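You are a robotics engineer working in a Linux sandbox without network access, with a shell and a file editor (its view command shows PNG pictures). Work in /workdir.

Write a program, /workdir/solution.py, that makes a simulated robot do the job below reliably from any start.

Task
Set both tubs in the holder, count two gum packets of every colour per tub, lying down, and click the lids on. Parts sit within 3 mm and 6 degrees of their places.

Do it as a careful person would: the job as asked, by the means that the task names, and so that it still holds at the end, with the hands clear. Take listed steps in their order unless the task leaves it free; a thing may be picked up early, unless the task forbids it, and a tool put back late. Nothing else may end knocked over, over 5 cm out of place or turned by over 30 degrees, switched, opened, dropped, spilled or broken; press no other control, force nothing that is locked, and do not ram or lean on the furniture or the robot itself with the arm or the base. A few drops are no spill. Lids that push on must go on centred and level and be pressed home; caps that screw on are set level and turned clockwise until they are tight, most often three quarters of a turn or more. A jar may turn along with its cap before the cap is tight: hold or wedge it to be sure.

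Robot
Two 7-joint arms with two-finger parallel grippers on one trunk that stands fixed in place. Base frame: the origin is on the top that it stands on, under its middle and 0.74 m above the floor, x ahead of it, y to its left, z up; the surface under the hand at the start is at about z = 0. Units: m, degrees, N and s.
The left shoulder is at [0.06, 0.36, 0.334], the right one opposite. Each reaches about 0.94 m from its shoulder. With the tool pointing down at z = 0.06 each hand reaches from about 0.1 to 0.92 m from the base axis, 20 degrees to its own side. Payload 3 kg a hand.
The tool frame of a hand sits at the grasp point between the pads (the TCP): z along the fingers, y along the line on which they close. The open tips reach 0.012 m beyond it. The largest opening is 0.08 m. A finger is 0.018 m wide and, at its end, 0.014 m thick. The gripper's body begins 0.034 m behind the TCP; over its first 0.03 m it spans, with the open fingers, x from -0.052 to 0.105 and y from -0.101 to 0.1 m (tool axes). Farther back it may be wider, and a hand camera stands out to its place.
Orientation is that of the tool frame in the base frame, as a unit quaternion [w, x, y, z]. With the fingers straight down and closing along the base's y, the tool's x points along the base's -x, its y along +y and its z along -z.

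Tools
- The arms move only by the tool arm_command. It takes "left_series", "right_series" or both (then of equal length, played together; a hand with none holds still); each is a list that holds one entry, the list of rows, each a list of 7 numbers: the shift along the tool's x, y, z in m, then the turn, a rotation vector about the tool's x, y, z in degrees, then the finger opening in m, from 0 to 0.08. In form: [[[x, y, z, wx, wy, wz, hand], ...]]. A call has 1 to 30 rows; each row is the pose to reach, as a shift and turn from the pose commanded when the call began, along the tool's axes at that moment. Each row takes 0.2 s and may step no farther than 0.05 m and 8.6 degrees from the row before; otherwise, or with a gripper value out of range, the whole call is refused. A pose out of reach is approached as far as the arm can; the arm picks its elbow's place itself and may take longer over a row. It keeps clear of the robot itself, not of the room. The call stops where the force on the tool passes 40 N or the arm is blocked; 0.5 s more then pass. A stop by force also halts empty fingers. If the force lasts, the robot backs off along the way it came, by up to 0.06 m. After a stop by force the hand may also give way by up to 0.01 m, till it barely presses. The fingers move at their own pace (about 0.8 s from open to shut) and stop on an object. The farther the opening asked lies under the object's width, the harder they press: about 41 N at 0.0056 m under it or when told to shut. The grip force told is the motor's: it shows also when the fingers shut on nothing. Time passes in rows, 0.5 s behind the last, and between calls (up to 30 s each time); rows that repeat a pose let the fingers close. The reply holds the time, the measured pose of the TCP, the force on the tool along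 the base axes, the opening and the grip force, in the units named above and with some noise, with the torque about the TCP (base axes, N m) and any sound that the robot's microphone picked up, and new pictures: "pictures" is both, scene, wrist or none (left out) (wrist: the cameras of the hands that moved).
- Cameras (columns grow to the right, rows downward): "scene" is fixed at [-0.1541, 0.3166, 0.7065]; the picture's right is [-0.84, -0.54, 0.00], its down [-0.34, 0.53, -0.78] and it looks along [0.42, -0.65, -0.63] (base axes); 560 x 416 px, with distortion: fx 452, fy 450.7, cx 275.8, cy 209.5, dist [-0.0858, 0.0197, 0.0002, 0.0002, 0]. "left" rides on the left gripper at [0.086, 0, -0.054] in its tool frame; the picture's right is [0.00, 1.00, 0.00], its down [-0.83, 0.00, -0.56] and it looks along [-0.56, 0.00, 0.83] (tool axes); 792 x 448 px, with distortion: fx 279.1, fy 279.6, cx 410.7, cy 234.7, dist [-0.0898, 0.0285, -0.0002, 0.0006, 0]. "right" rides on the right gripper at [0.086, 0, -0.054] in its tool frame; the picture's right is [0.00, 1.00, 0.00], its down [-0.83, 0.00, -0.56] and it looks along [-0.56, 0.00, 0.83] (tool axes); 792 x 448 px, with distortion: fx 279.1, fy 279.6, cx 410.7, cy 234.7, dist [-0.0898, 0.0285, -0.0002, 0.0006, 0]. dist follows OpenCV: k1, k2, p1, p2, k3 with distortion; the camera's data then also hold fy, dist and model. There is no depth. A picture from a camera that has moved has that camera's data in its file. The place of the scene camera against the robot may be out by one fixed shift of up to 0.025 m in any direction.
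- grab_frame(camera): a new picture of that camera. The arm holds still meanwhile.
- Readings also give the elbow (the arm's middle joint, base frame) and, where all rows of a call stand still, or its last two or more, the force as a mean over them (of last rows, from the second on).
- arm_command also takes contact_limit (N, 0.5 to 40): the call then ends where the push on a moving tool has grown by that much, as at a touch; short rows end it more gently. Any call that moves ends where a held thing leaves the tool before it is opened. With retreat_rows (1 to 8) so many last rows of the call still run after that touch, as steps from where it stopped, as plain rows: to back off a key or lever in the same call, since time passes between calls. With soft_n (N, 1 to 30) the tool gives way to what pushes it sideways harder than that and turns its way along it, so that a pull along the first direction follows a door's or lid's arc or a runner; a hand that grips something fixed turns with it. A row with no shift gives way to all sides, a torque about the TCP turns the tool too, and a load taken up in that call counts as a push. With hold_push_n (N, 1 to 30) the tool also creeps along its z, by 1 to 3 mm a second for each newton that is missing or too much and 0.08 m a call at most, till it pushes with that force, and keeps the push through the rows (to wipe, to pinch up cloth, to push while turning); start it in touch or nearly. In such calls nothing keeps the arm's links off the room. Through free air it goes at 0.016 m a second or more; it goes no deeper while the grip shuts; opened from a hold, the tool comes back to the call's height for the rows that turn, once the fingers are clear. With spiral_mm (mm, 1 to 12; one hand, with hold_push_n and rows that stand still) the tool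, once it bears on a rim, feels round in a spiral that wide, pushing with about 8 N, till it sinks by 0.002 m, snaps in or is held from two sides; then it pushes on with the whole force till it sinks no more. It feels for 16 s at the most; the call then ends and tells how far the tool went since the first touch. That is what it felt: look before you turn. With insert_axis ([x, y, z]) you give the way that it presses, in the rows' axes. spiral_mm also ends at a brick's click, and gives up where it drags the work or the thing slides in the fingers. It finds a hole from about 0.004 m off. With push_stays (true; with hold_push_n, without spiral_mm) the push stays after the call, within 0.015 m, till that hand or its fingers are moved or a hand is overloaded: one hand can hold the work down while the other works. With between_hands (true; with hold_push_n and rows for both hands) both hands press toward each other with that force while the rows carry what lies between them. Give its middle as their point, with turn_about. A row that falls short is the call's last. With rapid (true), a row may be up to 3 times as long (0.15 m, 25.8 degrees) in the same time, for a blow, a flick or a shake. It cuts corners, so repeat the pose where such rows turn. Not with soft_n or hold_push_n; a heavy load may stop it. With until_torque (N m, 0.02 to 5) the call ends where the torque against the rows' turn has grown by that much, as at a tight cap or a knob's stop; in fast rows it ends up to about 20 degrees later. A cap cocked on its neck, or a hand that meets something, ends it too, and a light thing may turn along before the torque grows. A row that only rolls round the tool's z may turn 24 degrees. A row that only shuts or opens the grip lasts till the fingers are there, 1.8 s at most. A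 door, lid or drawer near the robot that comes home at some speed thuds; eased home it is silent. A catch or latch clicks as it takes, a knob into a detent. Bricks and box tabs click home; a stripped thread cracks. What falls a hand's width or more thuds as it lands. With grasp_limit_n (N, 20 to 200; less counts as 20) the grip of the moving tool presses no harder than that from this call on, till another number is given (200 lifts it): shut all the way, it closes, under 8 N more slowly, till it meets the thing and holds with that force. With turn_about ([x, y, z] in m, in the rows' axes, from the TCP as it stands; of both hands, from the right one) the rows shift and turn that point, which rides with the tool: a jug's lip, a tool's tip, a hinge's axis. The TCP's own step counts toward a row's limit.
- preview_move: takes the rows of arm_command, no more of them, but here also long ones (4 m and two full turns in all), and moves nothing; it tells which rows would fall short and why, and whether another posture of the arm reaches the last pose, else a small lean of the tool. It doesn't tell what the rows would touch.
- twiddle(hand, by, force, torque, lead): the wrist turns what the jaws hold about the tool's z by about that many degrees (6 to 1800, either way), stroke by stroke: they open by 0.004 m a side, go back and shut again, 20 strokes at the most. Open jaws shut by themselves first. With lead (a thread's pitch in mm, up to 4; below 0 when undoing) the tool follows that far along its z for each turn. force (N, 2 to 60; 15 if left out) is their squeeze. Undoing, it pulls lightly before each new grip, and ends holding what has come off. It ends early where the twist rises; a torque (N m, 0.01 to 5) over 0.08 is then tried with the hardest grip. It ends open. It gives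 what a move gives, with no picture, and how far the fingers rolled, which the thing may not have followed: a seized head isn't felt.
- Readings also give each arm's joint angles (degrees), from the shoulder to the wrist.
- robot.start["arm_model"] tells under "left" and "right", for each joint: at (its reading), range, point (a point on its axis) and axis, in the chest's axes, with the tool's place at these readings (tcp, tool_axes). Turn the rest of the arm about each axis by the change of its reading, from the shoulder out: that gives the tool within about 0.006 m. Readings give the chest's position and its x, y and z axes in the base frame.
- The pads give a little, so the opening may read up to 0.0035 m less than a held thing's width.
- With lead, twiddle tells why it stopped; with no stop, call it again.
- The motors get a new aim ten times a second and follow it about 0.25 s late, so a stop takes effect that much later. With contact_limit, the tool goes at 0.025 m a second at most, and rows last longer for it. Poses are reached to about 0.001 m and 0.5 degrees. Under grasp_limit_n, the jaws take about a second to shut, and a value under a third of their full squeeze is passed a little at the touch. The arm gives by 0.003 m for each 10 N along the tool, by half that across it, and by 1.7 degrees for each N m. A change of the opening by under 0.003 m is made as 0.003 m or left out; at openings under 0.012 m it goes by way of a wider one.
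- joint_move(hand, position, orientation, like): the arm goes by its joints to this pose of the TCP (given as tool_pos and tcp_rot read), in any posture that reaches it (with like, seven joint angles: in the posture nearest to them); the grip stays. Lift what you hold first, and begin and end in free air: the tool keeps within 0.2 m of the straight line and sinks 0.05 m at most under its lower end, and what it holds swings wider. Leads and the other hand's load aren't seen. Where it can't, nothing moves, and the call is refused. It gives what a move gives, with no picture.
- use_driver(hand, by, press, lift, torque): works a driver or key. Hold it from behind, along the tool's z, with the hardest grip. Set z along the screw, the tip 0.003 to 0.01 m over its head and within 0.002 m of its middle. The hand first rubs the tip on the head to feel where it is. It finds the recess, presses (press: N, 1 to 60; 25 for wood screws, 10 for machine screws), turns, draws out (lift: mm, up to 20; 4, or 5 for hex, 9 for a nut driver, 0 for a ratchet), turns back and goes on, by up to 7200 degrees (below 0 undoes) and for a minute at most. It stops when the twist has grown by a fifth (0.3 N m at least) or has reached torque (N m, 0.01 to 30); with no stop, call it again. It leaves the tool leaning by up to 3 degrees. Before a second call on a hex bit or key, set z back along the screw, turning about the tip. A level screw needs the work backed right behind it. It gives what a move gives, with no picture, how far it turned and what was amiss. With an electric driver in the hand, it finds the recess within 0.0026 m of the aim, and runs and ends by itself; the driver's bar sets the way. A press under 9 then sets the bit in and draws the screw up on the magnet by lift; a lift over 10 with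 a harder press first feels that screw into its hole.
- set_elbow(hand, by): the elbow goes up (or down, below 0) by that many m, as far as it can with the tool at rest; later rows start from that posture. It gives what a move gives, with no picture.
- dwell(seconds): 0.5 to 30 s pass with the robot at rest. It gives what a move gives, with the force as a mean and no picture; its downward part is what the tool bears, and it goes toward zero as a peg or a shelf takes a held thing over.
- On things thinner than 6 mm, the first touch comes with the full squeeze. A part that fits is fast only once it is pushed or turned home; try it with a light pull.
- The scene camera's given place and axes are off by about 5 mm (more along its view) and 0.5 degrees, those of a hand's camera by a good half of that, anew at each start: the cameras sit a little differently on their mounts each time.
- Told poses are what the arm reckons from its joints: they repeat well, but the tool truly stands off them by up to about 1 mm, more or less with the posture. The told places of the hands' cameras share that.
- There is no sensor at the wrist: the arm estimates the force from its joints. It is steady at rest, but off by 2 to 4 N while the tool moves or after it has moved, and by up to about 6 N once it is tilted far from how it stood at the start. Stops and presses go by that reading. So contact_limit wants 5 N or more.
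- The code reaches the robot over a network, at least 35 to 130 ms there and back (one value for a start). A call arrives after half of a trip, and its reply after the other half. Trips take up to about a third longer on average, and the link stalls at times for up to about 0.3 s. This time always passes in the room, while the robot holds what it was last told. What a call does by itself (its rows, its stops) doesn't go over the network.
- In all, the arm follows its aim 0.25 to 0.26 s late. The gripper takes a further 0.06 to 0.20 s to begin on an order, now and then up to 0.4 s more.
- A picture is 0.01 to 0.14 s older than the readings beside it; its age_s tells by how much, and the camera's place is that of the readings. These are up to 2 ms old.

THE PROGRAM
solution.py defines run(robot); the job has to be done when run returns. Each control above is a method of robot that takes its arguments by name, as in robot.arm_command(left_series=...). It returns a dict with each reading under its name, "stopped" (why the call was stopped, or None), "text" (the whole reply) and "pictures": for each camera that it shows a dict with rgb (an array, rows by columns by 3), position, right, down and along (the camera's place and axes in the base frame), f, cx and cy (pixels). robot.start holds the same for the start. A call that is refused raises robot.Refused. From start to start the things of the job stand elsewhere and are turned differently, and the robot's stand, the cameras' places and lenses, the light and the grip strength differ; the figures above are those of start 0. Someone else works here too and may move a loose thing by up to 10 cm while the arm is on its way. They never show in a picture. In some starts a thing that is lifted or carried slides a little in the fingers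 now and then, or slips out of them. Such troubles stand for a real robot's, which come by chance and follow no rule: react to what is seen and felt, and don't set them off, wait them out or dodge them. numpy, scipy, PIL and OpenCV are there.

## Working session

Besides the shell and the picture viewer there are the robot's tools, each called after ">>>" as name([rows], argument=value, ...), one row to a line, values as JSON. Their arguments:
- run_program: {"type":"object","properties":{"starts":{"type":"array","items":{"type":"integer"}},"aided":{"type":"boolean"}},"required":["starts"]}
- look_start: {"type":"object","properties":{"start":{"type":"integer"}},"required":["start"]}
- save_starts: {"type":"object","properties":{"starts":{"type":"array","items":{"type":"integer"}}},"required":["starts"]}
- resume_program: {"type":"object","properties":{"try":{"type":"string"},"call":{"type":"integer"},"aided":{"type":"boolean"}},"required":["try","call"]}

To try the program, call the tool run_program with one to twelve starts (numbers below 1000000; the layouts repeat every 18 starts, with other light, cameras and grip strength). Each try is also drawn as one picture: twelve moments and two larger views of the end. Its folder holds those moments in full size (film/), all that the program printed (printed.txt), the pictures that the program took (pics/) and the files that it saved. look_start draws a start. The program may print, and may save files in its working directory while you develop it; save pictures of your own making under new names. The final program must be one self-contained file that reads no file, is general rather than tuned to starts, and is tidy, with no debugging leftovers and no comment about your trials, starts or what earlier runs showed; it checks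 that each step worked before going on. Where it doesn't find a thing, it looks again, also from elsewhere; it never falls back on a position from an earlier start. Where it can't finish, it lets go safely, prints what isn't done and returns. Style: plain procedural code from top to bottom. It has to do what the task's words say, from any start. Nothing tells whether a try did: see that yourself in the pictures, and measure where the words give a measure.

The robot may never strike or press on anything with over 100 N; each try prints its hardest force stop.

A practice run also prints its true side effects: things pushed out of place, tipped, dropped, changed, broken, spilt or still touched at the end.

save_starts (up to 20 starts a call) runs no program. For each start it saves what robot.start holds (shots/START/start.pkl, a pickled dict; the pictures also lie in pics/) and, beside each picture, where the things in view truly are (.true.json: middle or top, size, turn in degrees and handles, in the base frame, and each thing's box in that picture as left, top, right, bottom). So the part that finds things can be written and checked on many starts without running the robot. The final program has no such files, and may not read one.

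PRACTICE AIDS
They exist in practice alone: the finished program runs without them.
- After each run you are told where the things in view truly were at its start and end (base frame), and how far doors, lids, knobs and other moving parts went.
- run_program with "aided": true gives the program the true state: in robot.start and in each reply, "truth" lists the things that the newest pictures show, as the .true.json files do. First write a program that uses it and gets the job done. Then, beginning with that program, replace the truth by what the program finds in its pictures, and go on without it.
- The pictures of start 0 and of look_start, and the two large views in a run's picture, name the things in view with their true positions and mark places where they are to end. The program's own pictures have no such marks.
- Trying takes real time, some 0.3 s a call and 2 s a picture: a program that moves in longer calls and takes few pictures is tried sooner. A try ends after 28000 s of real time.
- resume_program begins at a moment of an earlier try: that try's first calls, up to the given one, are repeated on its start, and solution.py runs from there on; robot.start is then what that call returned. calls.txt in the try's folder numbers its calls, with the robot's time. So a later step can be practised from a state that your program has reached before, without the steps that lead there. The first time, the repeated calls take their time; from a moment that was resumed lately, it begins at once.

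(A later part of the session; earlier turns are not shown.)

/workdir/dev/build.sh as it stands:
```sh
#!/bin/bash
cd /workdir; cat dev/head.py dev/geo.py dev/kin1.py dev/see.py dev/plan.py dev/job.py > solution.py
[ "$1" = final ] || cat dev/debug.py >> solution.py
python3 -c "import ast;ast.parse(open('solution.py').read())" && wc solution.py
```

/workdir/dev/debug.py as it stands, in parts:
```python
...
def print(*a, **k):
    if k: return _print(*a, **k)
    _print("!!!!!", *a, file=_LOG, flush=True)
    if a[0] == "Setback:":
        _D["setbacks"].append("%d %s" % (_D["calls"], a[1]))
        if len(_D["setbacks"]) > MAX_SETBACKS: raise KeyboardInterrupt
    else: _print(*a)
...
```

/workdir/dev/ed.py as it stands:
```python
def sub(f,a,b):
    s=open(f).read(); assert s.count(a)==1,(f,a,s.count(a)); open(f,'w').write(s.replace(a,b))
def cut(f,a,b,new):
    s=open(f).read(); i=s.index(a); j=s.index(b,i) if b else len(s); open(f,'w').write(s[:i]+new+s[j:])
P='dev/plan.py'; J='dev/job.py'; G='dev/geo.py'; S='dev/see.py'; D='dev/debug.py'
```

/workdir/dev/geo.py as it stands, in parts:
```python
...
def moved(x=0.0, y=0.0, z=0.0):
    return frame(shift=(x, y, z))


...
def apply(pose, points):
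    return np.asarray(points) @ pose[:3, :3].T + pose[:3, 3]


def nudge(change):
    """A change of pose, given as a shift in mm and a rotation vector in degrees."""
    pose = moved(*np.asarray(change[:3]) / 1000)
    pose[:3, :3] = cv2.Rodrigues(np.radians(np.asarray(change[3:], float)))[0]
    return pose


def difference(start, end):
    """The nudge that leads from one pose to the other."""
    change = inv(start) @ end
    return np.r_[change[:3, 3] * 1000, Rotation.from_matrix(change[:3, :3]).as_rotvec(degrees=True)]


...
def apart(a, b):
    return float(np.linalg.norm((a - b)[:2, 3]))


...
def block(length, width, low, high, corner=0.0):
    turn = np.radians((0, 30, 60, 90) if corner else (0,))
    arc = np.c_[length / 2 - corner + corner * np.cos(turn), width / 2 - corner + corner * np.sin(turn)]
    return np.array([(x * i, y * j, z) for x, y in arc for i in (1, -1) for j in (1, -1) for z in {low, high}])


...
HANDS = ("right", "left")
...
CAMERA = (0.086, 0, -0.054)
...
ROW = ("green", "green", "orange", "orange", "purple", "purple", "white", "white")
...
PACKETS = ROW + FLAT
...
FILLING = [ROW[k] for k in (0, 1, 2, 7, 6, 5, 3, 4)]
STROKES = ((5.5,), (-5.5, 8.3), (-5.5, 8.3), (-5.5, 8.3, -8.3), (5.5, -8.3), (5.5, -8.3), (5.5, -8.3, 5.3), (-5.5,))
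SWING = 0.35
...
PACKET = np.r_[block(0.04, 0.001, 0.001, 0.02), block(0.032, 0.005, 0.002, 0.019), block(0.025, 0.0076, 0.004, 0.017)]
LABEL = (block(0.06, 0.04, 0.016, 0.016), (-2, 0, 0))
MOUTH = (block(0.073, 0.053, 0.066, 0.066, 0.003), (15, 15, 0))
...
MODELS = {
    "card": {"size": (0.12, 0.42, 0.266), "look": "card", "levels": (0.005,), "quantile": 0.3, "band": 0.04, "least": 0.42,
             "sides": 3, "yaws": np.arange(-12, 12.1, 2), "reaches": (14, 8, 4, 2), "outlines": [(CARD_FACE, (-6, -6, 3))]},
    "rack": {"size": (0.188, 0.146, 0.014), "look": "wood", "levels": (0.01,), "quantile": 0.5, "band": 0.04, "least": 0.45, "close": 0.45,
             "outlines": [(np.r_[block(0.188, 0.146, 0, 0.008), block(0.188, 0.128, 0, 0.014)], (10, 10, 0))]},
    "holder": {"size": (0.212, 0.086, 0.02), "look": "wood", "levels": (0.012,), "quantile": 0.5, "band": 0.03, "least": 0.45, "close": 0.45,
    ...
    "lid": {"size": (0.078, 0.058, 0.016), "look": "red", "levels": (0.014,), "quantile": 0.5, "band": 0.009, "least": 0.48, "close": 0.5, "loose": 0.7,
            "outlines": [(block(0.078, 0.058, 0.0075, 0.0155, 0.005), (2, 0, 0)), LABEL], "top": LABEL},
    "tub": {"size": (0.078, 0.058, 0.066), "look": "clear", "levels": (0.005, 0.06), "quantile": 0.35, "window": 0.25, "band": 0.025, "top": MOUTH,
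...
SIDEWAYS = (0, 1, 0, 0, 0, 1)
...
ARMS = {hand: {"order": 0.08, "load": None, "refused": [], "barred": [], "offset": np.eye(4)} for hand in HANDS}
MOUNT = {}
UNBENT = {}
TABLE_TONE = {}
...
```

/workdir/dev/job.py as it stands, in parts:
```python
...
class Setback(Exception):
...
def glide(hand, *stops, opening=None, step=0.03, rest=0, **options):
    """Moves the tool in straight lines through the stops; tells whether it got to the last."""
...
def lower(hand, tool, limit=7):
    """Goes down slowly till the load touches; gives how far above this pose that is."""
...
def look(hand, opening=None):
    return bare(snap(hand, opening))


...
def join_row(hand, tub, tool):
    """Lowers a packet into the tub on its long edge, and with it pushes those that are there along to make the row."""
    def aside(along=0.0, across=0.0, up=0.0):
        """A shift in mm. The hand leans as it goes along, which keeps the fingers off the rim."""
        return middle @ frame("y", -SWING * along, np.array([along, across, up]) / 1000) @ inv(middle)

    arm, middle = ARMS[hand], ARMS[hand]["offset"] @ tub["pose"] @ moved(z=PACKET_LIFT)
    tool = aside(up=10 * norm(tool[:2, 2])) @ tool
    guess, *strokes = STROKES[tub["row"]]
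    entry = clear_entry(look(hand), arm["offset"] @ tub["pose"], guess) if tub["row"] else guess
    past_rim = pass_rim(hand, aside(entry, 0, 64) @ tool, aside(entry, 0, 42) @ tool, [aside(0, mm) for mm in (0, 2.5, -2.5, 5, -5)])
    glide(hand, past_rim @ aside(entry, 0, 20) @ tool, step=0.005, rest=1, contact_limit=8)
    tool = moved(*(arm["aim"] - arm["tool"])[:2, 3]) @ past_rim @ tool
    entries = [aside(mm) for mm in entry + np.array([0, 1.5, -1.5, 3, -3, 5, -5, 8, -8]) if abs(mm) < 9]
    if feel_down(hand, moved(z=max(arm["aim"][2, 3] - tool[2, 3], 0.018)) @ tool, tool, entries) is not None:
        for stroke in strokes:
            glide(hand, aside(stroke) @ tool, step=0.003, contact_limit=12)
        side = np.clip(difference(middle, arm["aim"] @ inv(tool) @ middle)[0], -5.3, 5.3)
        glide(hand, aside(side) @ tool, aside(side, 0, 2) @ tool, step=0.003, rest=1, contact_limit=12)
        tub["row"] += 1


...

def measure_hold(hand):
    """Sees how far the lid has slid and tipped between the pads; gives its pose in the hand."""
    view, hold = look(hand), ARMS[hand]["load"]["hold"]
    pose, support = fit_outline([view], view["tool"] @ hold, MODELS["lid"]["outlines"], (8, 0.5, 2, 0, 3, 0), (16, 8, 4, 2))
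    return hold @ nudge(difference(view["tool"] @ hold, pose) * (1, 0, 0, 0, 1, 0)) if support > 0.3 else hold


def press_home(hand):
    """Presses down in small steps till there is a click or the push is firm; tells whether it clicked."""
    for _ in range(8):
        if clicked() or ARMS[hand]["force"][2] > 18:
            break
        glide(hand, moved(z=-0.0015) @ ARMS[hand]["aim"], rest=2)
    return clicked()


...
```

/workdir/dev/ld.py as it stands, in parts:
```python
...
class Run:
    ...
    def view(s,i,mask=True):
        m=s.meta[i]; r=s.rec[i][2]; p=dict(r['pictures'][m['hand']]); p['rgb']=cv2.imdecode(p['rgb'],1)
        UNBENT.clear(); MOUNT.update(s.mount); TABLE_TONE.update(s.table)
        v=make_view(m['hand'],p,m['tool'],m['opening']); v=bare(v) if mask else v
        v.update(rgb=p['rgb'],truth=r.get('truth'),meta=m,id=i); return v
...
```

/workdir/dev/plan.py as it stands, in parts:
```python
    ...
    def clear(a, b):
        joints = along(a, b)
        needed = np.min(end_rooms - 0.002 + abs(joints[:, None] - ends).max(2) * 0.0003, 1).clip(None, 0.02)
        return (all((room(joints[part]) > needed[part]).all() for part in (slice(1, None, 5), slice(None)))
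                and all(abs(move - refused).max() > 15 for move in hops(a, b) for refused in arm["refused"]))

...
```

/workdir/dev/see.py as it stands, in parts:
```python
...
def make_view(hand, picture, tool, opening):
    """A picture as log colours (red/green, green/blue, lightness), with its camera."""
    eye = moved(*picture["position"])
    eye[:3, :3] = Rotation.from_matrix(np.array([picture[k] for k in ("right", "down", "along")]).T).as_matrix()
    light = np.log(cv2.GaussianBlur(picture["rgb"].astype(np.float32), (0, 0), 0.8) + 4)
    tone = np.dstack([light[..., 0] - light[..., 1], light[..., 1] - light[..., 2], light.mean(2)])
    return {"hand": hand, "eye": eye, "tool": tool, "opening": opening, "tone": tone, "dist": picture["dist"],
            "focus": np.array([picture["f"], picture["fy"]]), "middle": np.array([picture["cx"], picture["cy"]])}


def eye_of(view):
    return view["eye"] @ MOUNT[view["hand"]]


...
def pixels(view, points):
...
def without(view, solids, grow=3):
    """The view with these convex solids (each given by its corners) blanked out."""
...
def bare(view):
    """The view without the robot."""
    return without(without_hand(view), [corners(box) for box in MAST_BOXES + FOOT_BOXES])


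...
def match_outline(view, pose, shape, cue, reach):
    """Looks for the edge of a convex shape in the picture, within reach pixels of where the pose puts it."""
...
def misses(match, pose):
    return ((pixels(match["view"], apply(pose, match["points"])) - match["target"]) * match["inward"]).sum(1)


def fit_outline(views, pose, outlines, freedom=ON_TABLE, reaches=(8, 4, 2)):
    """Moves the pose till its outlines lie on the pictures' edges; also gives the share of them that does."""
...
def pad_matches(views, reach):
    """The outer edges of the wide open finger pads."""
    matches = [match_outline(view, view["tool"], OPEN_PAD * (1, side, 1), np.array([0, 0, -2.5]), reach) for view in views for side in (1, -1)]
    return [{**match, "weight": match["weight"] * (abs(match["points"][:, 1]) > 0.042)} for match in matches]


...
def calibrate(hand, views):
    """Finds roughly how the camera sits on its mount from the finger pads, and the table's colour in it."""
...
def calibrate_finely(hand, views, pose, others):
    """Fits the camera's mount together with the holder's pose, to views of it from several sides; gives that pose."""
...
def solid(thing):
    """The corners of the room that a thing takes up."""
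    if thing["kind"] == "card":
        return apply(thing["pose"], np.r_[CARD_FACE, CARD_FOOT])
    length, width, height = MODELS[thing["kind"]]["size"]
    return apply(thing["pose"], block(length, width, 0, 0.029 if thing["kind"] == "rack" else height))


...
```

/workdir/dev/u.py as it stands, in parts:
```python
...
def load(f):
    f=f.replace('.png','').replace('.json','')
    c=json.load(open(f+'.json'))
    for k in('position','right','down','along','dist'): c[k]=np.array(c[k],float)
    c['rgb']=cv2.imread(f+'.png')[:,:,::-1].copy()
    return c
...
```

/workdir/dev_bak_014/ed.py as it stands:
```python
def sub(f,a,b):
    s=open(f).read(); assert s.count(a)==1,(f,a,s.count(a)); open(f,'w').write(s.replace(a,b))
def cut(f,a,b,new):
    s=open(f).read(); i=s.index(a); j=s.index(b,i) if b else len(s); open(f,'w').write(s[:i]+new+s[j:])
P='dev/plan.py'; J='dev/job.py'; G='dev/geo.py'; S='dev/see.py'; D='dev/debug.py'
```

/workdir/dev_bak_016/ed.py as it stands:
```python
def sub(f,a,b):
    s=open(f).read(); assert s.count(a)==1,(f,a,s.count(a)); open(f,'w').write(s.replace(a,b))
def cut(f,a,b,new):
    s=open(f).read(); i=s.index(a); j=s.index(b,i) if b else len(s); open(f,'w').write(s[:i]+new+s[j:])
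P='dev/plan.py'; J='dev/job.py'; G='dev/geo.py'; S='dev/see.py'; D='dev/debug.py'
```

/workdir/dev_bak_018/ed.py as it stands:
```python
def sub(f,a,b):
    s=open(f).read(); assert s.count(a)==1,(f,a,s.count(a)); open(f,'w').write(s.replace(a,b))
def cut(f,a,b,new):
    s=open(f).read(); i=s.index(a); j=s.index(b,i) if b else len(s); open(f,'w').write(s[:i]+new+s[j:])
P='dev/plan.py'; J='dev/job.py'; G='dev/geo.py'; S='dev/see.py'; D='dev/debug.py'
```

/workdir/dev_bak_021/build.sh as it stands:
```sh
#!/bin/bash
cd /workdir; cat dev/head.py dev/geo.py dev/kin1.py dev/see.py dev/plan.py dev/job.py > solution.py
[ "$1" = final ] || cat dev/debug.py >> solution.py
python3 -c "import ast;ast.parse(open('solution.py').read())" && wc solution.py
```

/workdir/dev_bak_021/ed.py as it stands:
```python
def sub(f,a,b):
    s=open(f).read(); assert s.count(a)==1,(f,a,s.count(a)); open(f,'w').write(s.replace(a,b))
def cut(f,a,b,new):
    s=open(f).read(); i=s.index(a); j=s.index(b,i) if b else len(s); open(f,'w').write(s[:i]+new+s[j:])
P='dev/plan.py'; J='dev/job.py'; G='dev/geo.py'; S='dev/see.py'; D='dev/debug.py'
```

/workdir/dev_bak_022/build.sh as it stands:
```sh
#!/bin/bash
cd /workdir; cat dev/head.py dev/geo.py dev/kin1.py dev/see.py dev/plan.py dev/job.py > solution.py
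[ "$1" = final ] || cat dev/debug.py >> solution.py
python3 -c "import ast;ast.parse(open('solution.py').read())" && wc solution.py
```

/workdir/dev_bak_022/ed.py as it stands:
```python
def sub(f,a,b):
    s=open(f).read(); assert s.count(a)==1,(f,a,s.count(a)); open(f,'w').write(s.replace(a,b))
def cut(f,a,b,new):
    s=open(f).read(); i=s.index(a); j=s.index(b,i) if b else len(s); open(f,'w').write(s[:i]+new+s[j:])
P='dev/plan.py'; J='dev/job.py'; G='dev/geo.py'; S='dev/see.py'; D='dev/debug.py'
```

```bash
cd /workdir; cat > dev/t44.py <<'E'
exec(open('/workdir/dev/ld.py').read())
R=Run(sys.argv[1]); h=sys.argv[2]
for i,m in R.meta.items():
    if m['hand']==h and m['opening']>0.078:
        v=R.view(i,False); ms=pad_matches([v],8); out=[]
        for mm in ms:
            e=(mm['target']-pixels(v,apply(v['tool'],mm['points'])))[:,0]; w=mm['weight']*(abs(mm['inward'][:,0])>0.7)
            out.append(np.median(e[w>0.3]) if (w>0.3).sum()>3 else np.nan)
        rel=inv(v['tool'])@v['eye']
        print(i,m['who'][1:3],'op %.4f'%m['opening'],'pads dx',np.round(out,1),'cam',(rel[:3,3]*1000).round(1),Rotation.from_matrix(rel[:3,:3]).as_euler('xyz',degrees=True).round(2),'ydir z %.2f'%v['tool'][2,1])
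E
OMP_NUM_THREADS=1 python3 dev/t44.py 023_start214 left | head -40
```

```text
8 ['find_everything', 'wrapped'] op 0.0800 pads dx [4.3 2.8] cam [ 85.6   1.  -54.7] [-34.3    0.16  89.97] ydir z 0.00
10 ['find_everything', 'wrapped'] op 0.0800 pads dx [3.8 2.5] cam [ 85.6   0.9 -54.3] [-34.25   0.08  89.95] ydir z 0.00
12 ['find_everything', 'wrapped'] op 0.0800 pads dx [5.1 3.1] cam [ 85.8   1.3 -54.3] [-34.24   0.13  89.94] ydir z -0.00
44 ['tune', 'wrapped'] op 0.0800 pads dx [-0.2  0.1] cam [ 84.8  -0.4 -54.5] [-34.22  -0.06  89.97] ydir z 0.00
46 ['tune', 'wrapped'] op 0.0800 pads dx [ 0.6 -4.5] cam [ 86.7  -1.2 -54.2] [-34.13  -0.1   89.94] ydir z 0.00
48 ['tune', 'wrapped'] op 0.0800 pads dx [ 3.3 -3.5] cam [ 87.3  -0.5 -54.2] [-34.16  -0.02  89.95] ydir z 0.00
50 ['tune', 'wrapped'] op 0.0800 pads dx [ 5.3 -1.3] cam [ 87.2   0.3 -54.5] [-34.08   0.09  89.89] ydir z 0.00
52 ['tune', 'wrapped'] op 0.0800 pads dx [4.2 3.3] cam [ 85.5   1.1 -54.4] [-34.26   0.18  89.95] ydir z -0.00
54 ['<genexpr>', 'read_rack'] op 0.0800 pads dx [ 0.3 -4.4] cam [ 86.6  -1.2 -54.2] [-34.13  -0.13  89.96] ydir z 0.00
82 ['come_down', 'wrapped'] op 0.0800 pads dx [ 2.  -4.7] cam [ 87.3  -0.8 -54.1] [-34.11  -0.09  90.04] ydir z 0.00
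84 ['come_down', 'wrapped'] op 0.0800 pads dx [ 2.5 -4.5] cam [ 87.4  -0.6 -54.4] [-34.11  -0.09  90.05] ydir z 0.00
96 ['seat_tub', 'wrapped'] op 0.0796 pads dx [ 4.7 -0.8] cam [ 87.3   0.6 -54.6] [-34.17   0.11  90.06] ydir z -0.00
556 ['come_down', 'wrapped'] op 0.0800 pads dx [ 0.8 -4.7] cam [ 86.8  -1.1 -54.4] [-34.1   -0.06  90.04] ydir z -0.00
558 ['come_down', 'wrapped'] op 0.0800 pads dx [ 0.3 -4.2] cam [ 86.5  -1.1 -54.3] [-34.13  -0.16  89.96] ydir z 0.01
582 ['close_tub', 'wrapped'] op 0.0796 pads dx [ 5.4 -0.2] cam [ 87.3   0.7 -54.1] [-34.18   0.03  89.94] ydir z -0.00
```

```bash
cd /workdir; cat > dev/t45.py <<'E'
exec(open('/workdir/dev/ld.py').read())
for d in sorted(sum((glob.glob('/workdir/runs/%s*'%p) for p in sys.argv[1:]),[])):
  R=Run(d.split('/')[-1])
  for h in HANDS:
    D=[];A=[];Rs=[]
    for i,m in R.meta.items():
        if m['hand']==h:
            p=R.rec[i][2]['pictures'][h]; T=m['tool']
            D.append((np.array(p['position'])-apply(T,CAMERA))*1000); Rs.append(T[:3,:3])
            E=Rotation.from_matrix(np.array([p[k] for k in ('right','down','along')]).T); A.append((Rotation.from_matrix(T[:3,:3]).inv()*E).as_euler('xyz',degrees=True))
    D=np.array(D);A=np.array(A);Rs=np.array(Rs)
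    print(d[-12:],h[0],len(D),'base mean',D.mean(0).round(2),'sd',D.std(0).round(2),'| angles',A.mean(0).round(2),A.std(0).round(2))
print(p['position'],p['right'],R.rec[i][2]['left_tcp_rot'],R.rec[i][2]['left_tool_pos'])
E
OMP_NUM_THREADS=1 python3 dev/t45.py 023 | sed -E 's/ +/ /g'
```

```text
023_start198 r 58 base mean [-0.62 0.12 0.64] sd [0.22 0.16 0.18] | angles [-34.23 0.03 90.07] [0.05 0.05 0.04]
023_start198 l 62 base mean [ 0.79 -0.27 0.29] sd [0.21 0.2 0.13] | angles [-34.21 -0. 90.07] [0.05 0.05 0.05]
023_start200 r 50 base mean [-0.07 -0.64 0.67] sd [0.29 0.18 0.15] | angles [-34.2 0.01 90.02] [0.05 0.06 0.04]
023_start200 l 52 base mean [0.25 1.04 0.3 ] sd [0.21 0.19 0.18] | angles [-34.22 0.01 90.03] [0.05 0.06 0.04]
023_start203 r 54 base mean [-0.61 0. 0.69] sd [0.23 0.15 0.16] | angles [-34.21 0. 89.97] [0.07 0.05 0.04]
023_start203 l 51 base mean [ 0.99 -0.08 0.29] sd [0.25 0.2 0.17] | angles [-34.24 -0.02 89.98] [0.07 0.04 0.05]
023_start204 r 50 base mean [0.17 0.53 0.72] sd [0.2 0.21 0.17] | angles [-34.22 -0.02 89.9 ] [0.05 0.06 0.05]
023_start204 l 62 base mean [-0.53 -0.73 0.3 ] sd [0.26 0.21 0.14] | angles [-34.23 -0.01 89.9 ] [0.06 0.06 0.04]
023_start205 r 58 base mean [0.05 0.73 0.74] sd [0.23 0.18 0.16] | angles [-34.23 0.01 89.91] [0.06 0.05 0.05]
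023_start205 l 39 base mean [-0.34 -1.05 0.32] sd [0.22 0.19 0.16] | angles [-34.24 0.01 89.9 ] [0.05 0.05 0.04]
023_start206 r 65 base mean [ 0.48 -0.48 0.74] sd [0.22 0.2 0.18] | angles [-34.21 -0.02 90.01] [0.08 0.13 0.05]
023_start206 l 38 base mean [-0.64 0.9 0.34] sd [0.22 0.18 0.16] | angles [-34.2 -0.01 90.02] [0.08 0.12 0.04]
023_start207 r 72 base mean [-0.04 -0.55 0.62] sd [0.23 0.21 0.18] | angles [-34.22 -0.01 90.04] [0.06 0.09 0.05]
023_start207 l 41 base mean [0.07 0.83 0.24] sd [0.26 0.19 0.16] | angles [-34.21 0.02 90.04] [0.05 0.08 0.05]
023_start210 r 47 base mean [0.27 0.58 0.77] sd [0.24 0.18 0.16] | angles [-34.21 0.03 90.01] [0.05 0.05 0.05]
023_start210 l 55 base mean [-0.54 -0.82 0.27] sd [0.24 0.2 0.18] | angles [-34.22 -0.01 90.02] [0.05 0.05 0.05]
023_start211 r 57 base mean [ 0.1 -0.71 0.78] sd [0.23 0.19 0.22] | angles [-34.23 -0.01 89.94] [0.08 0.08 0.05]
023_start211 l 58 base mean [0.09 1.17 0.31] sd [0.25 0.2 0.16] | angles [-34.21 -0.01 89.94] [0.07 0.08 0.05]
023_start213 r 61 base mean [0.19 0.4 0.54] sd [0.3 0.22 0.16] | angles [-34.23 0. 90.09] [0.06 0.08 0.05]
023_start213 l 50 base mean [-0.18 -0.74 0.29] sd [0.2 0.22 0.14] | angles [-34.21 -0.01 90.09] [0.04 0.07 0.04]
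023_start214 r 72 base mean [-0.1 -0.71 0.81] sd [0.22 0.2 0.15] | angles [-34.19 -0.02 90. ] [0.08 0.09 0.05]
023_start214 l 47 base mean [0.54 1.17 0.35] sd [0.23 0.17 0.14] | angles [-34.18 -0.01 89.99] [0.08 0.11 0.05]
023_start215 r 54 base mean [0.32 0.68 0.79] sd [0.24 0.17 0.19] | angles [-34.2 -0.02 89.98] [0.07 0.05 0.04]
023_start215 l 52 base mean [-0.91 -1.4 -2.17] sd [1.17 0.6 0.18] | angles [-34.19 0.01 90. ] [0.07 0.06 0.05]
[0.317 0.105 0.203] [ 1. 0.013 -0.003] [-0.039, 0.718, -0.695, 0.024] [-0.022, 0.8784, 0.2413]
```

```bash
cd /workdir; cp -r dev dev_bak_023; python3 - <<'E'
exec(open('dev/ed.py').read())
sub(S,'''    """A picture as log colours (red/green, green/blue, lightness), with its camera."""
    eye = moved(*picture["position"])
''','''    """A picture as log colours (red/green, green/blue, lightness), with its camera, which is taken to ride rigidly on the tool."""
    eye = moved(*apply(tool, ARMS[hand].setdefault("camera", apply(inv(tool), picture["position"]))))
''')
E
cat > dev/t46.py <<'E'
exec(open('/workdir/dev/ld.py').read())
rigid=make_view
def loose(hand,picture,tool,opening):
    v=rigid(hand,picture,tool,opening); v['eye'][:3,3]=picture['position']; return v
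res={}
for d in sorted(sum((glob.glob('/workdir/runs/%s*'%p) for p in sys.argv[1:]),[])):
  R=Run(d.split('/')[-1])
  def raw(i,mk):
    m=R.meta[i]; p=dict(R.rec[i][2]['pictures'][m['hand']]); p['rgb']=cv2.imdecode(p['rgb'],1); v=mk(m['hand'],p,m['tool'],m['opening']); v.update(rgb=p['rgb'],id=i); return v
  for h in HANDS:
    line=d[-3:]+' '+h[0]
    for name,mk in (('loose',loose),('rigid',rigid)):
      UNBENT.clear(); ARMS[h].pop('camera',None)
      sv=[raw(i,mk) for i,m in R.meta.items() if m['hand']==h and 'find_everything' in m['who'][:3] and 'tune' not in m['who']][:3]
      calibrate(h,sv)
      ids=[i for i in R.ids('tune') if R.meta[i]['hand']==h]; m=R.meta[ids[0]]
      holder=[t for t in m['things'] if t['kind']=='holder'][0]; others=[solid(t) for t in m['things'] if t is not holder and t['kind'] not in PACKETS and t['pose'] is not None]
      vs=[raw(i,mk) for i in ids]; P=calibrate_finely(h,vs,holder['pose'],others)
      sup=fit_outline([without(bare(v),others) for v in vs],P,MODELS['holder']['outlines'],(.01,.01,0,0,0,.01),(2,))[1]
      E=[];Y=[]
      for i,m in R.meta.items():
        if m['hand']!=h: continue
        tr=R.rec[i][2].get('truth') or []
        if 'come_down' in m['who'] and m['tool'][2,3]<0.08:
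            v=bare(raw(i,mk)); c=[t for t in m['things'] if t['kind'] in ROW and t['pose'] is not None and apart(t['pose'],m['tool'])<0.012]
            tt=[t for t in tr if 'packet' in t['name'] and norm(np.array(t['centre'][:2])-m['tool'][:2,3])<0.012]
            if c and tt:
                p,s=fit_outline([v],c[0]['pose'],MODELS[c[0]['kind']]['outlines'],SIDEWAYS,(10,5,2))
                if s>0.3: E.append(np.r_[p[:2,1],(p[:2,3]-tt[0]['centre'][:2])@p[:2,1]*1000,np.sign(p[:2,1]@m['tool'][:2,1])])
        if 'measure_hold' in m['who']:
            v=bare(raw(i,mk)); Q=v['tool']@m['load']['hold']; b,s=fit_outline([v],Q,[LABEL],(8,0.5,2,0,3,0),(16,8,4,2)); Y.append(difference(Q,b)[1])
      E=np.array(E); sd=np.nan
      if len(E)>3:
        c=np.linalg.lstsq(np.r_[E[:,:2],np.eye(2)*.2],np.r_[E[:,2],0,0],rcond=None)[0]; sd=(E[:,2]-E[:,:2]@c).std()
      res.setdefault(name,[]).append((sup,sd,np.sqrt(np.mean(np.square(Y))) if Y else np.nan))
      line+=' | %s %s sup %.2f packet sd %.2f lid y %s'%(name,difference(np.eye(4),MOUNT[h]).round(1),sup,sd,np.round(Y,1))
    print(line,flush=True)
for k,v in res.items(): print(k,np.nanmean(v,0))
E
OMP_NUM_THREADS=1 python3 dev/t46.py 023 2>&1 | sed -E 's/ +/ /g'
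```

```text
198 r | loose [-1.5 -0.1 1.9 -0.2 -0. -0.1] sup 0.96 packet sd 0.42 lid y [0.7] | rigid [-1.8 1.2 2.1 -0.1 0. -0.1] sup 0.96 packet sd 0.60 lid y [-0.1]
198 l | loose [ 1.7 2.5 -0.2 -0.2 0.1 -0.2] sup 0.96 packet sd 0.67 lid y [-1.5] | rigid [ 0.3 1.3 -0.5 -0.3 0.5 -0.3] sup 0.98 packet sd 0.50 lid y [0.]
200 r | loose [ 1.3 -3.8 -4.8 -0.4 0.2 0.1] sup 0.96 packet sd 0.69 lid y [-0.5] | rigid [ 2.2 -3.2 -4.5 -0.3 0.1 -0.1] sup 0.97 packet sd 0.41 lid y [0.]
200 l | loose [ 2.6 0.1 -1.9 0.2 -0.2 0. ] sup 0.99 packet sd 1.08 lid y [-0.9] | rigid [-0.1 -0.5 -2. 0.1 0.1 -0.1] sup 0.99 packet sd 0.34 lid y [0.4]
203 r | loose [ 0.7 1.4 -2.1 -0.3 -0. 0.1] sup 0.99 packet sd 0.74 lid y [ 0.9 -1. ] | rigid [-0. 3.2 -1.4 -0.1 0. 0.1] sup 0.98 packet sd 0.55 lid y [ 0. -0.1]
203 l | loose [-2.7 0.6 -0.3 0.1 0.2 -0.1] sup 1.00 packet sd 0.59 lid y [] | rigid [-1.6 -1. -0.7 -0.1 0.1 -0.2] sup 0.99 packet sd 0.51 lid y []
204 r | loose [ 0.5 -0.9 2. -0.1 0. -0.3] sup 0.94 packet sd 0.29 lid y [0.3] | rigid [-0.8 -1.1 2.5 -0.2 0.1 -0.3] sup 0.94 packet sd 0.69 lid y [-0.3]
204 l | loose [-1.8 -0. 3.9 -0.3 0.4 0.1] sup 0.97 packet sd 0.61 lid y [-1.3] | rigid [ 0.1 0.5 4.2 -0.3 0.2 -0.1] sup 0.98 packet sd 0.36 lid y [-0.2]
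205 r | loose [ 1.7 -0.9 1.5 -0.2 -0.3 0.1] sup 0.87 packet sd 0.47 lid y [0.6] | rigid [-0.1 -1.3 1.8 -0.3 0. 0. ] sup 0.85 packet sd 0.33 lid y [-0.1]
205 l | loose [ 0.4 -1.6 -0.1 -0.3 0.1 0.2] sup 1.00 packet sd 0.63 lid y [0.3] | rigid [ 1.9 -0. 0.6 -0.2 -0. 0.3] sup 1.00 packet sd 0.62 lid y [-0.]
206 r | loose [ 0. -1.9 6.2 0.2 0.2 0. ] sup 0.93 packet sd 0.60 lid y [-0.3] | rigid [ 1.5 -2.3 6.1 0.1 0. 0.1] sup 0.95 packet sd 0.73 lid y [0.1]
206 l | loose [ 5.6 -0.9 -4.5 -0.1 -0.3 0.3] sup 1.00 packet sd 0.66 lid y [-0.2] | rigid [ 3. -0.7 -4.2 -0.2 -0. 0.3] sup 1.00 packet sd 0.71 lid y [0.1]
207 r | loose [-2.4 -0.6 -2.9 -0.3 0.6 0.1] sup 0.97 packet sd 0.83 lid y [] | rigid [-0.5 0. -2.7 -0.2 0.4 0.2] sup 0.96 packet sd 0.54 lid y []
207 l | loose [ 1.4 -2. 0.1 -0.2 0. 0. ] sup 0.98 packet sd 0.66 lid y [0.9 0.2] | rigid [-0.1 -1.1 0.3 -0. 0.2 -0.1] sup 0.98 packet sd 0.66 lid y [0.1 0. ]
210 r | loose [-0.3 -0.2 5. -0.8 -0.1 -0.1] sup 0.98 packet sd 0.69 lid y [-0.1] | rigid [-1.5 0.4 5.7 -0.6 -0.1 -0.2] sup 0.95 packet sd 0.72 lid y [-0.]
210 l | loose [-2.5 -2.5 -7.2 -0.4 0.5 -0.8] sup 0.98 packet sd 1.08 lid y [-1.4] | rigid [ 1.2 -1.9 -6.8 -0.4 -0.1 -0.2] sup 0.98 packet sd 0.73 lid y [0.1]
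211 r | loose [-0.3 -1.6 0.5 -0.3 0.3 -0. ] sup 0.98 packet sd 0.72 lid y [-0.4] | rigid [ 1.4 -1. 0.9 -0.3 0.1 -0.2] sup 0.98 packet sd 0.75 lid y [0.2]
211 l | loose [ 0.5 -0.3 4.6 -0.4 0.3 -0.1] sup 0.99 packet sd 0.55 lid y [0.] | rigid [-1. 1.3 4.9 -0.1 0.3 -0.1] sup 0.98 packet sd 0.62 lid y [-0.3]
213 r | loose [ 2.5 3.2 -1.1 -0.3 0.2 0.3] sup 0.95 packet sd 0.64 lid y [-0.2] | rigid [ 1.9 2.9 -1.1 -0.3 0.2 0.2] sup 0.96 packet sd 0.65 lid y [-0.1]
213 l | loose [-2. -0.7 -4.3 -0.2 0.4 -0. ] sup 0.99 packet sd 0.25 lid y [-1.3] | rigid [ 0.1 -0. -3.9 -0.1 0.2 -0.1] sup 0.99 packet sd 0.21 lid y [-0.1]
214 r | loose [-1.5 -1.1 -2.3 -0.6 0.5 -0. ] sup 0.94 packet sd 0.73 lid y [-0.2 0.2] | rigid [-0.3 -0.2 -1.9 -0.4 0.4 -0. ] sup 0.94 packet sd 0.70 lid y [ 0.1 -0.1]
214 l | loose [ 1.4 -3.6 -1.3 -0.3 -0.2 0.2] sup 0.99 packet sd 0.65 lid y [0.8] | rigid [-0.2 -2.5 -1. 0. -0. 0.2] sup 0.98 packet sd 0.49 lid y [0.]
215 r | loose [ 3.1 -0.6 2.7 -0.6 -0.1 0.2] sup 0.97 packet sd 0.63 lid y [-0.1] | rigid [ 1.9 0.1 2.9 -0.3 0. 0.2] sup 0.98 packet sd 0.44 lid y [-0.]
215 l | loose [ -5.3 -2.2 -11.6 -0.7 0.4 -0.7] sup 1.00 packet sd 0.99 lid y [-1.2] | rigid [ -2.9 -0.4 -11.1 -0.4 0. -0.3] sup 1.00 packet sd 0.82 lid y [-0.1]
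loose [0.97 0.661 0.634]
rigid [0.969 0.569 0.107]
```

```bash
cd /workdir; cat > dev/t47.py <<'E'
exec(open('/workdir/dev/ld.py').read())
out=[]
for d in sorted(sum((glob.glob('/workdir/runs/%s*'%p) for p in ('016','018','020','023')),[])):
  R=Run(d.split('/')[-1])
  def raw(i):
    m=R.meta[i]; p=dict(R.rec[i][2]['pictures'][m['hand']]); p['rgb']=cv2.imdecode(p['rgb'],1); v=make_view(m['hand'],p,m['tool'],m['opening']); v.update(rgb=p['rgb'],id=i); return v
  for h in HANDS:
      lids=[i for i in R.ids('measure_hold') if R.meta[i]['hand']==h and R.meta[i]['load']]
      ids=[i for i in R.ids('tune') if R.meta[i]['hand']==h]
      if not lids or not ids: continue
      UNBENT.clear(); ARMS[h].pop('camera',None)
      sv=[raw(i) for i,m in R.meta.items() if m['hand']==h and 'find_everything' in m['who'][:3] and 'tune' not in m['who']][:3]
      calibrate(h,sv); m=R.meta[ids[0]]
      holder=[t for t in m['things'] if t['kind']=='holder'][0]; others=[solid(t) for t in m['things'] if t is not holder and t['kind'] not in PACKETS and t['pose'] is not None]
      calibrate_finely(h,[raw(i) for i in ids[:5]],holder['pose'],others)
      for i in lids[:4]:
        v=bare(raw(i)); v['eye']=eye_of(v); v['tone']=(v['tone']-TABLE_TONE[h]).astype(np.float16); v['hold']=R.meta[i]['load']['hold']; v['run']=d[-12:]; out.append(v)
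pickle.dump(out,open('v/lids.pkl','wb')); print(len(out))
E
OMP_NUM_THREADS=1 python3 dev/t47.py
cat > dev/t48.py <<'E'
exec(open('/workdir/dev/ld.py').read())
V=pickle.load(open('v/lids.pkl','rb'))
for v in V: v['tone']=v['tone'].astype(np.float32)
for h in HANDS: MOUNT[h]=np.eye(4); TABLE_TONE[h]=np.zeros(3)
if len(sys.argv)>1:
  g=np.array([58.5,38,7.5,0,0.,0])   # label L W, flange bottom, dL, dW, top dz
  def shapes(g): return [(block(0.078+g[3]/1000,0.058+g[4]/1000,g[2]/1000,0.0155+g[5]/1000,0.005),(2,0,0)),(block(g[0]/1000,g[1]/1000,0.016,0.016),(-2,0,0))]
  for it in range(2):
    M=[]
    for v in V:
        P,s=fit_outline([v],v['tool']@v['hold'],shapes(g)[1:],(8,0.5,4,0,3,0),(16,8,4,2))
        for k,(sh,cue) in enumerate(shapes(g)):
            m=match_outline(v,P,sh,np.array(cue),4); M.append((len(M)//2,k,m,P))
    def warp(p,k,g1):
        p=p.copy()
        if k: p[:,0]*=g1[0]/g[0]; p[:,1]*=g1[1]/g[1]
        else:
            p[:,0]*=(78+g1[3])/(78+g[3]); p[:,1]*=(58+g1[4])/(58+g[4]); p[:,2]=np.interp(p[:,2]*1000,[g[2],15.5+g[5]],[g1[2],15.5+g1[5]])/1000
        return p
    def err(x):
        g1=x[:6]; c=x[6:].reshape(-1,4)
        return np.concatenate([misses({**m,'points':warp(m['points'],k,g1)},P@nudge([*c[n][:3],0,c[n][3],0]))*m['weight'] for n,k,m,P in M]+[(g1[3:]-0)*(300,300,30)])
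    from scipy.sparse import lil_matrix
    sp=lil_matrix((len(err(np.r_[g,np.zeros(4*len(V))])),6+4*len(V))); sp[:,:6]=1; r=0
    for n,k,m,P in M: sp[r:r+len(m['points']),6+4*n:10+4*n]=1; r+=len(m['points'])
    x=least_squares(err,np.r_[g,np.zeros(4*len(V))],jac_sparsity=sp,loss='soft_l1',max_nfev=25).x; g=x[:6]; print(g)
E
OMP_NUM_THREADS=1 python3 dev/t48.py go
```

```text
86
[58.454 38.674  7.612  0.002 -0.004 -0.704]
[58.438 38.699  7.634  0.003 -0.007 -0.741]
```

```bash
cd /workdir; python3 - <<'E'
exec(open('dev/ed.py').read())
sub(G,'LABEL = (block(0.06, 0.04, 0.016, 0.016), (-2, 0, 0))','LABEL = (block(0.0585, 0.0387, 0.016, 0.016), (-2, 0, 0))')
sub(G,'(block(0.078, 0.058, 0.0075, 0.0155, 0.005), (2, 0, 0)), LABEL]','(block(0.078, 0.058, 0.0075, 0.015, 0.005), (2, 0, 0)), LABEL]')
E
cat > dev/t49.py <<'E'
exec(open('/workdir/dev/t48.py').read())
A=[]
for k,v in enumerate(V):
    P=v['tool']@v['hold']; sg=np.sign(v['hold'][0,0])
    b,sb=fit_outline([v],P,[LABEL],(8,0,4,0,3,0),(24,12,4,2)); a,sa=fit_outline([v],b,MODELS['lid']['outlines'],(8,0,4,0,3,0),(3,2))
    A.append(np.r_[difference(P,b)[[0,2,4]]*(sg,1,sg),sb,difference(P,a)[[0,2,4]]*(sg,1,sg),sa])
    if sb<0.9 or abs(A[-1][[0,2]]).max()>1.5 or A[-1][1]<-3: print(k,v['run'],v['id'],A[-1].round(1))
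A=np.array(A); print(np.median(A,0),1.48*np.median(abs(A-np.median(A,0)),0))
# basin: start off by several mm / degrees
for off in ((6,0,0,0,0,0),(-6,0,0,0,0,0),(0,0,8,0,0,0),(0,0,0,0,10,0),(0,0,0,0,-10,0),(4,0,6,0,6,0),(-4,0,6,0,-6,0)):
    bad=0;low=0
    for k,v in enumerate(V[::3]):
        P=v['tool']@v['hold']; b=fit_outline([v],P,[LABEL],(8,0,4,0,3,0),(24,12,4,2))[0]
        c,s=fit_outline([v],b@nudge(off),[LABEL],(8,0,4,0,3,0),(24,12,4,2)); wrong=abs(difference(b,c)).max()>0.7; bad+=wrong; low+=wrong and s>0.8
    print(off,bad,low,'of',k+1)
E
OMP_NUM_THREADS=1 python3 dev/t49.py
```

```text
2 016_start132 669 [-2.  -0.8  0.7  1.  -2.2 -0.9  0.8  0.9]
6 016_start134 549 [-2.3 -0.7  0.4  1.  -2.1 -0.6  0.3  1. ]
10 016_start136 585 [-0.2 -1.3  1.2  0.9  0.  -1.2  1.1  0.8]
20 016_start143 526 [-1.9 -1.2  1.1  0.9 -2.1 -1.4  1.2  0.7]
23 018_start144 532 [-1.6 -0.6  0.5  1.  -1.7 -0.8  0.6  0.9]
29 018_start147 487 [-2.3 -2.   0.6  1.  -1.8 -1.8  0.5  1. ]
31 018_start148 496 [-2.2 -1.   0.7  1.  -2.5 -1.2  0.6  0.9]
32 018_start149 502 [-1.9 -1.   0.5  1.  -2.  -1.1  0.5  0.9]
34 018_start150 656 [-1.5 -3.5 -0.4  1.  -2.2 -4.  -0.3  0.9]
35 018_start151 599 [-2.3 -1.6  0.9  0.9 -2.3 -1.6  0.8  0.8]
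37 018_start152 507 [-2.5 -3.   6.   0.8 -2.1 -2.8  5.6  0.8]
39 018_start157 484 [-0.5 -5.   0.1  1.  -0.7 -5.2 -0.   1. ]
41 018_start159 518 [-1.7 -1.6  1.1  0.9 -0.5 -0.5  0.2  0.8]
42 018_start159 487 [-2.7 -1.2  0.5  0.9 -2.6 -1.2  0.5  0.9]
44 018_start160 536 [-1.9 -1.   0.3  1.  -2.  -1.   0.3  0.9]
49 020_start165 745 [-0.1 -4.7 -3.7  1.   0.3 -4.5 -3.7  1. ]
50 020_start165 781 [-1.8 -1.5  1.2  1.  -1.3 -1.1  0.6  0.8]
52 020_start167 809 [-2.4 -2.3  4.7  1.  -2.4 -2.3  4.5  0.9]
56 020_start171 794 [-2.1 -0.6  0.4  1.  -2.7 -0.9  0.6  0.8]
57 020_start171 822 [-1.7 -1.   0.5  1.  -2.6 -1.6  0.8  0.8]
58 020_start172 667 [-0.3 -1.4  1.2  0.9  0.3 -1.   0.7  0.9]
59 020_start172 694 [-0.2 -1.6  1.3  0.7  0.7 -0.8  0.5  0.8]
61 023_start198 535 [-1.6 -1.1  1.   1.  -1.7 -1.2  1.   0.9]
62 023_start198 594 [ 1.3 -5.4  1.   1.   0.5 -6.   1.2  0.9]
64 023_start200 498 [ 2.  -0.1  0.1  0.9  0.2 -1.4  0.9  0.9]
65 023_start203 541 [-1.8 -4.3 -0.1  1.  -1.7 -4.2 -0.1  1. ]
67 023_start204 539 [ 0.4  0.   0.4  0.8 -0.2 -0.7  0.5  0.7]
68 023_start204 508 [-2.4 -5.1  0.1  1.  -2.6 -5.1  0.1  0.9]
73 023_start207 490 [-1.6 -0.3  0.4  1.  -2.1 -0.6  0.5  1. ]
74 023_start207 519 [-0.8 -6.5  0.   1.  -1.3 -6.8  0.1  1. ]
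76 023_start210 606 [-1.8 -1.5  0.3  1.  -1.9 -1.5  0.3  0.9]
81 023_start214 497 [-1.4 -5.7 -0.3  1.  -1.7 -6.  -0.3  1. ]
83 023_start214 564 [-2.7 -0.8  0.3  1.  -2.6 -0.8  0.3  1. ]
85 023_start215 539 [-2.  -0.2  0.6  1.  -2.3 -0.4  0.5  0.9]
[-0.705 -0.942  0.485  0.998 -0.893 -1.044  0.495  0.898] [1.077 0.668 0.341 0.003 1.346 0.463 0.331 0.091]
(6, 0, 0, 0, 0, 0) 0 0 of 29
(-6, 0, 0, 0, 0, 0) 0 0 of 29
(0, 0, 8, 0, 0, 0) 1 0 of 29
(0, 0, 0, 0, 10, 0) 0 0 of 29
(0, 0, 0, 0, -10, 0) 0 0 of 29
(4, 0, 6, 0, 6, 0) 18 0 of 29
(-4, 0, 6, 0, -6, 0) 11 0 of 29
```

```bash
cd /workdir; for a in "198 594" "203 541" "204 508" "207 519" "214 497" "215 539"; do set -- $a; dev/lg 023_start$1 $(($2+1)) $(($2+9)) 300 | sed -E 's/\[[-0-9, ]{22,}\]//; s/the commanded pose is.*\{/{/' | grep -v "press_lid\|press_home<press_lid" | cut -c1-190; echo; done
```

```text
595 t1130 put_lid<close_tub l [0.3211, -0.3811, 0.104] F [1.1, 0.5, 1.9] op 0.0567    
596 t1132 put_lid<close_tub l [0.3212, -0.3823, 0.0954] F [1.3, 1.5, 1.9] op 0.0567   STOP r10 touch 
597 t1150 feel_round<put_lid l [0.3212, -0.384, 0.0934] F [0.0, 1.4, 1.1] op 0.0567   STOP r3 it sank and bears again, or is held from two sides; {'the left tool went since the first touch':
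598 t1151 let_go<put_lid l [0.3212, -0.384, 0.0933] F [0.3, 0.9, -0.4] op 0.0798    
599 t1152 put_lid<close_tub l [0.3217, -0.3817, 0.1258] F [2.7, 1.2, 0.7] op 0.0798    

542 t911 put_lid<close_tub r [0.2694, 0.0191, 0.1045] F [-0.1, 0.7, 0.0] op 0.0569    
543 t913 put_lid<close_tub r [0.2693, 0.0198, 0.0921] F [-1.8, -0.1, 0.7] op 0.0569   STOP r9 touch 
544 t925 feel_round<put_lid r [0.2714, 0.015, 0.0924] F [-0.3, 1.8, 1.2] op 0.0569   STOP r3 it sank and bears again, or is held from two sides; {'the right tool went since the first touc': 
545 t926 let_go<put_lid r [0.2714, 0.0147, 0.0921] F [0.1, 0.0, 0.7] op 0.0799    
546 t927 put_lid<close_tub r [0.2696, 0.0188, 0.1266] F [-0.4, 0.2, 0.1] op 0.0799    

509 t930 put_lid<close_tub l [0.3201, -0.2735, 0.1051] F [1.2, -0.4, -0.6] op 0.057    
510 t933 put_lid<close_tub l [0.3205, -0.2749, 0.0927] F [0.1, -0.3, 1.7] op 0.057   STOP r9 touch 
511 t947 feel_round<put_lid l [0.3214, -0.275, 0.0902] F [-0.2, 1.5, 2.4] op 0.057   STOP r3 it sank and bears again, or is held from two sides; {'the left tool went since the first touch': 
512 t948 let_go<put_lid l [0.3214, -0.275, 0.0901] F [0.0, 1.0, 1.2] op 0.0801    
513 t949 put_lid<close_tub l [0.3209, -0.2742, 0.1266] F [-0.6, -0.5, -0.9] op 0.0801    

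520 t937 put_lid<close_tub l [0.3204, -0.1798, 0.1046] F [-0.5, 0.4, -0.9] op 0.0567    
521 t940 put_lid<close_tub l [0.321, -0.1809, 0.095] F [0.4, 1.9, 0.2] op 0.0567   STOP r9 touch 
522 t955 feel_round<put_lid l [0.3201, -0.1817, 0.0935] F [-0.9, 1.3, 1.8] op 0.0567   STOP r3 it sank and bears again, or is held from two sides; {'the left tool went since the first touch'
523 t956 let_go<put_lid l [0.3201, -0.1818, 0.0934] F [-1.0, 0.7, 0.3] op 0.0796    
524 t957 put_lid<close_tub l [0.3209, -0.1808, 0.1261] F [-0.7, -0.9, -2.8] op 0.0796    

498 t897 put_lid<close_tub r [0.22, -0.0305, 0.1045] F [0.1, -0.2, -1.7] op 0.0569    
499 t899 put_lid<close_tub r [0.2206, -0.0295, 0.0943] F [-0.8, -0.5, 0.4] op 0.0569   STOP r8 touch 
500 t907 feel_round<put_lid r [0.2187, -0.0307, 0.0932] F [0.5, -0.8, -0.8] op 0.0569   STOP r3 it sank and bears again, or is held from two sides; {'the right tool went since the first touc
501 t909 let_go<put_lid r [0.2187, -0.0307, 0.0931] F [0.2, -1.1, -1.3] op 0.08    
502 t910 put_lid<close_tub r [0.2203, -0.0301, 0.1263] F [0.7, 0.1, -1.3] op 0.08    

540 t893 put_lid<close_tub l [0.3199, 0.0248, 0.1048] F [-0.8, -1.9, 0.8] op 0.0571    
541 t896 put_lid<close_tub l [0.3205, 0.0241, 0.0885] F [-0.7, -1.7, 2.3] op 0.0571   STOP r11 touch 
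542 t897 press_home<put_lid l [0.3203, 0.0246, 0.0882] F [-0.6, -2.0, 5.3] op 0.0571    
543 t899 press_home<put_lid l [0.3207, 0.0242, 0.0881] F [-1.3, -0.9, 7.8] op 0.0571    
544 t900 press_home<put_lid l [0.3209, 0.024, 0.088] F [-1.2, -1.5, 10.1] op 0.0571    
545 t901 press_home<put_lid l [0.3205, 0.024, 0.0873] F [-1.4, -1.2, 14.7] op 0.0571    {'heard': 'snap'}
546 t903 let_go<put_lid l [0.3204, 0.0241, 0.0875] F [-0.1, -1.5, 1.5] op 0.0799    
547 t904 put_lid<close_tub l [0.3188, 0.0252, 0.1264] F [0.3, -1.9, -0.1] op 0.0799    
```

```bash
cd /workdir; python3 - <<'E'
exec(open('dev/ed.py').read())
cut(J,'def measure_hold(hand):','def press_home','''def measure_hold(hand):
    """Sees by its label how far the lid has slid and tipped between the pads; gives its pose in the hand."""
    view, hold = look(hand), ARMS[hand]["load"]["hold"]
    guesses = [view["tool"] @ hold @ nudge((x, 0, z, 0, tilt, 0)) for x in (0, 4, -4) for z in (0, -5) for tilt in (0, 7, -7)]
    pose, support = max((fit_outline([view], guess, [LABEL], (8, 0, 4, 0, 3, 0), (16, 8, 4, 2)) for guess in guesses), key=lambda fit: fit[1])
    x, _, z, _, tilt, _ = difference(view["tool"] @ hold, pose)
    return hold @ nudge((x, 0, min(z + 1, 0), 0, tilt, 0)) if support > 0.6 else hold


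''')
sub(G,'STROKES = ((5.5,),','STROKES = ((3.5,),')
sub(J,'''        glide(hand, aside(side) @ tool, aside(side, 0, 2) @ tool, step=0.003, rest=1, contact_limit=12)
''','''        # The fingertips open above the row; the first packet has nothing to lean on and is let go lower.
        glide(hand, aside(side) @ tool, aside(side, 0, 2 if tub["row"] else -2.5) @ tool, step=0.003, rest=1, contact_limit=12)
''')
E
dev/build.sh
```

```text
 1876 12163 94619 solution.py
```

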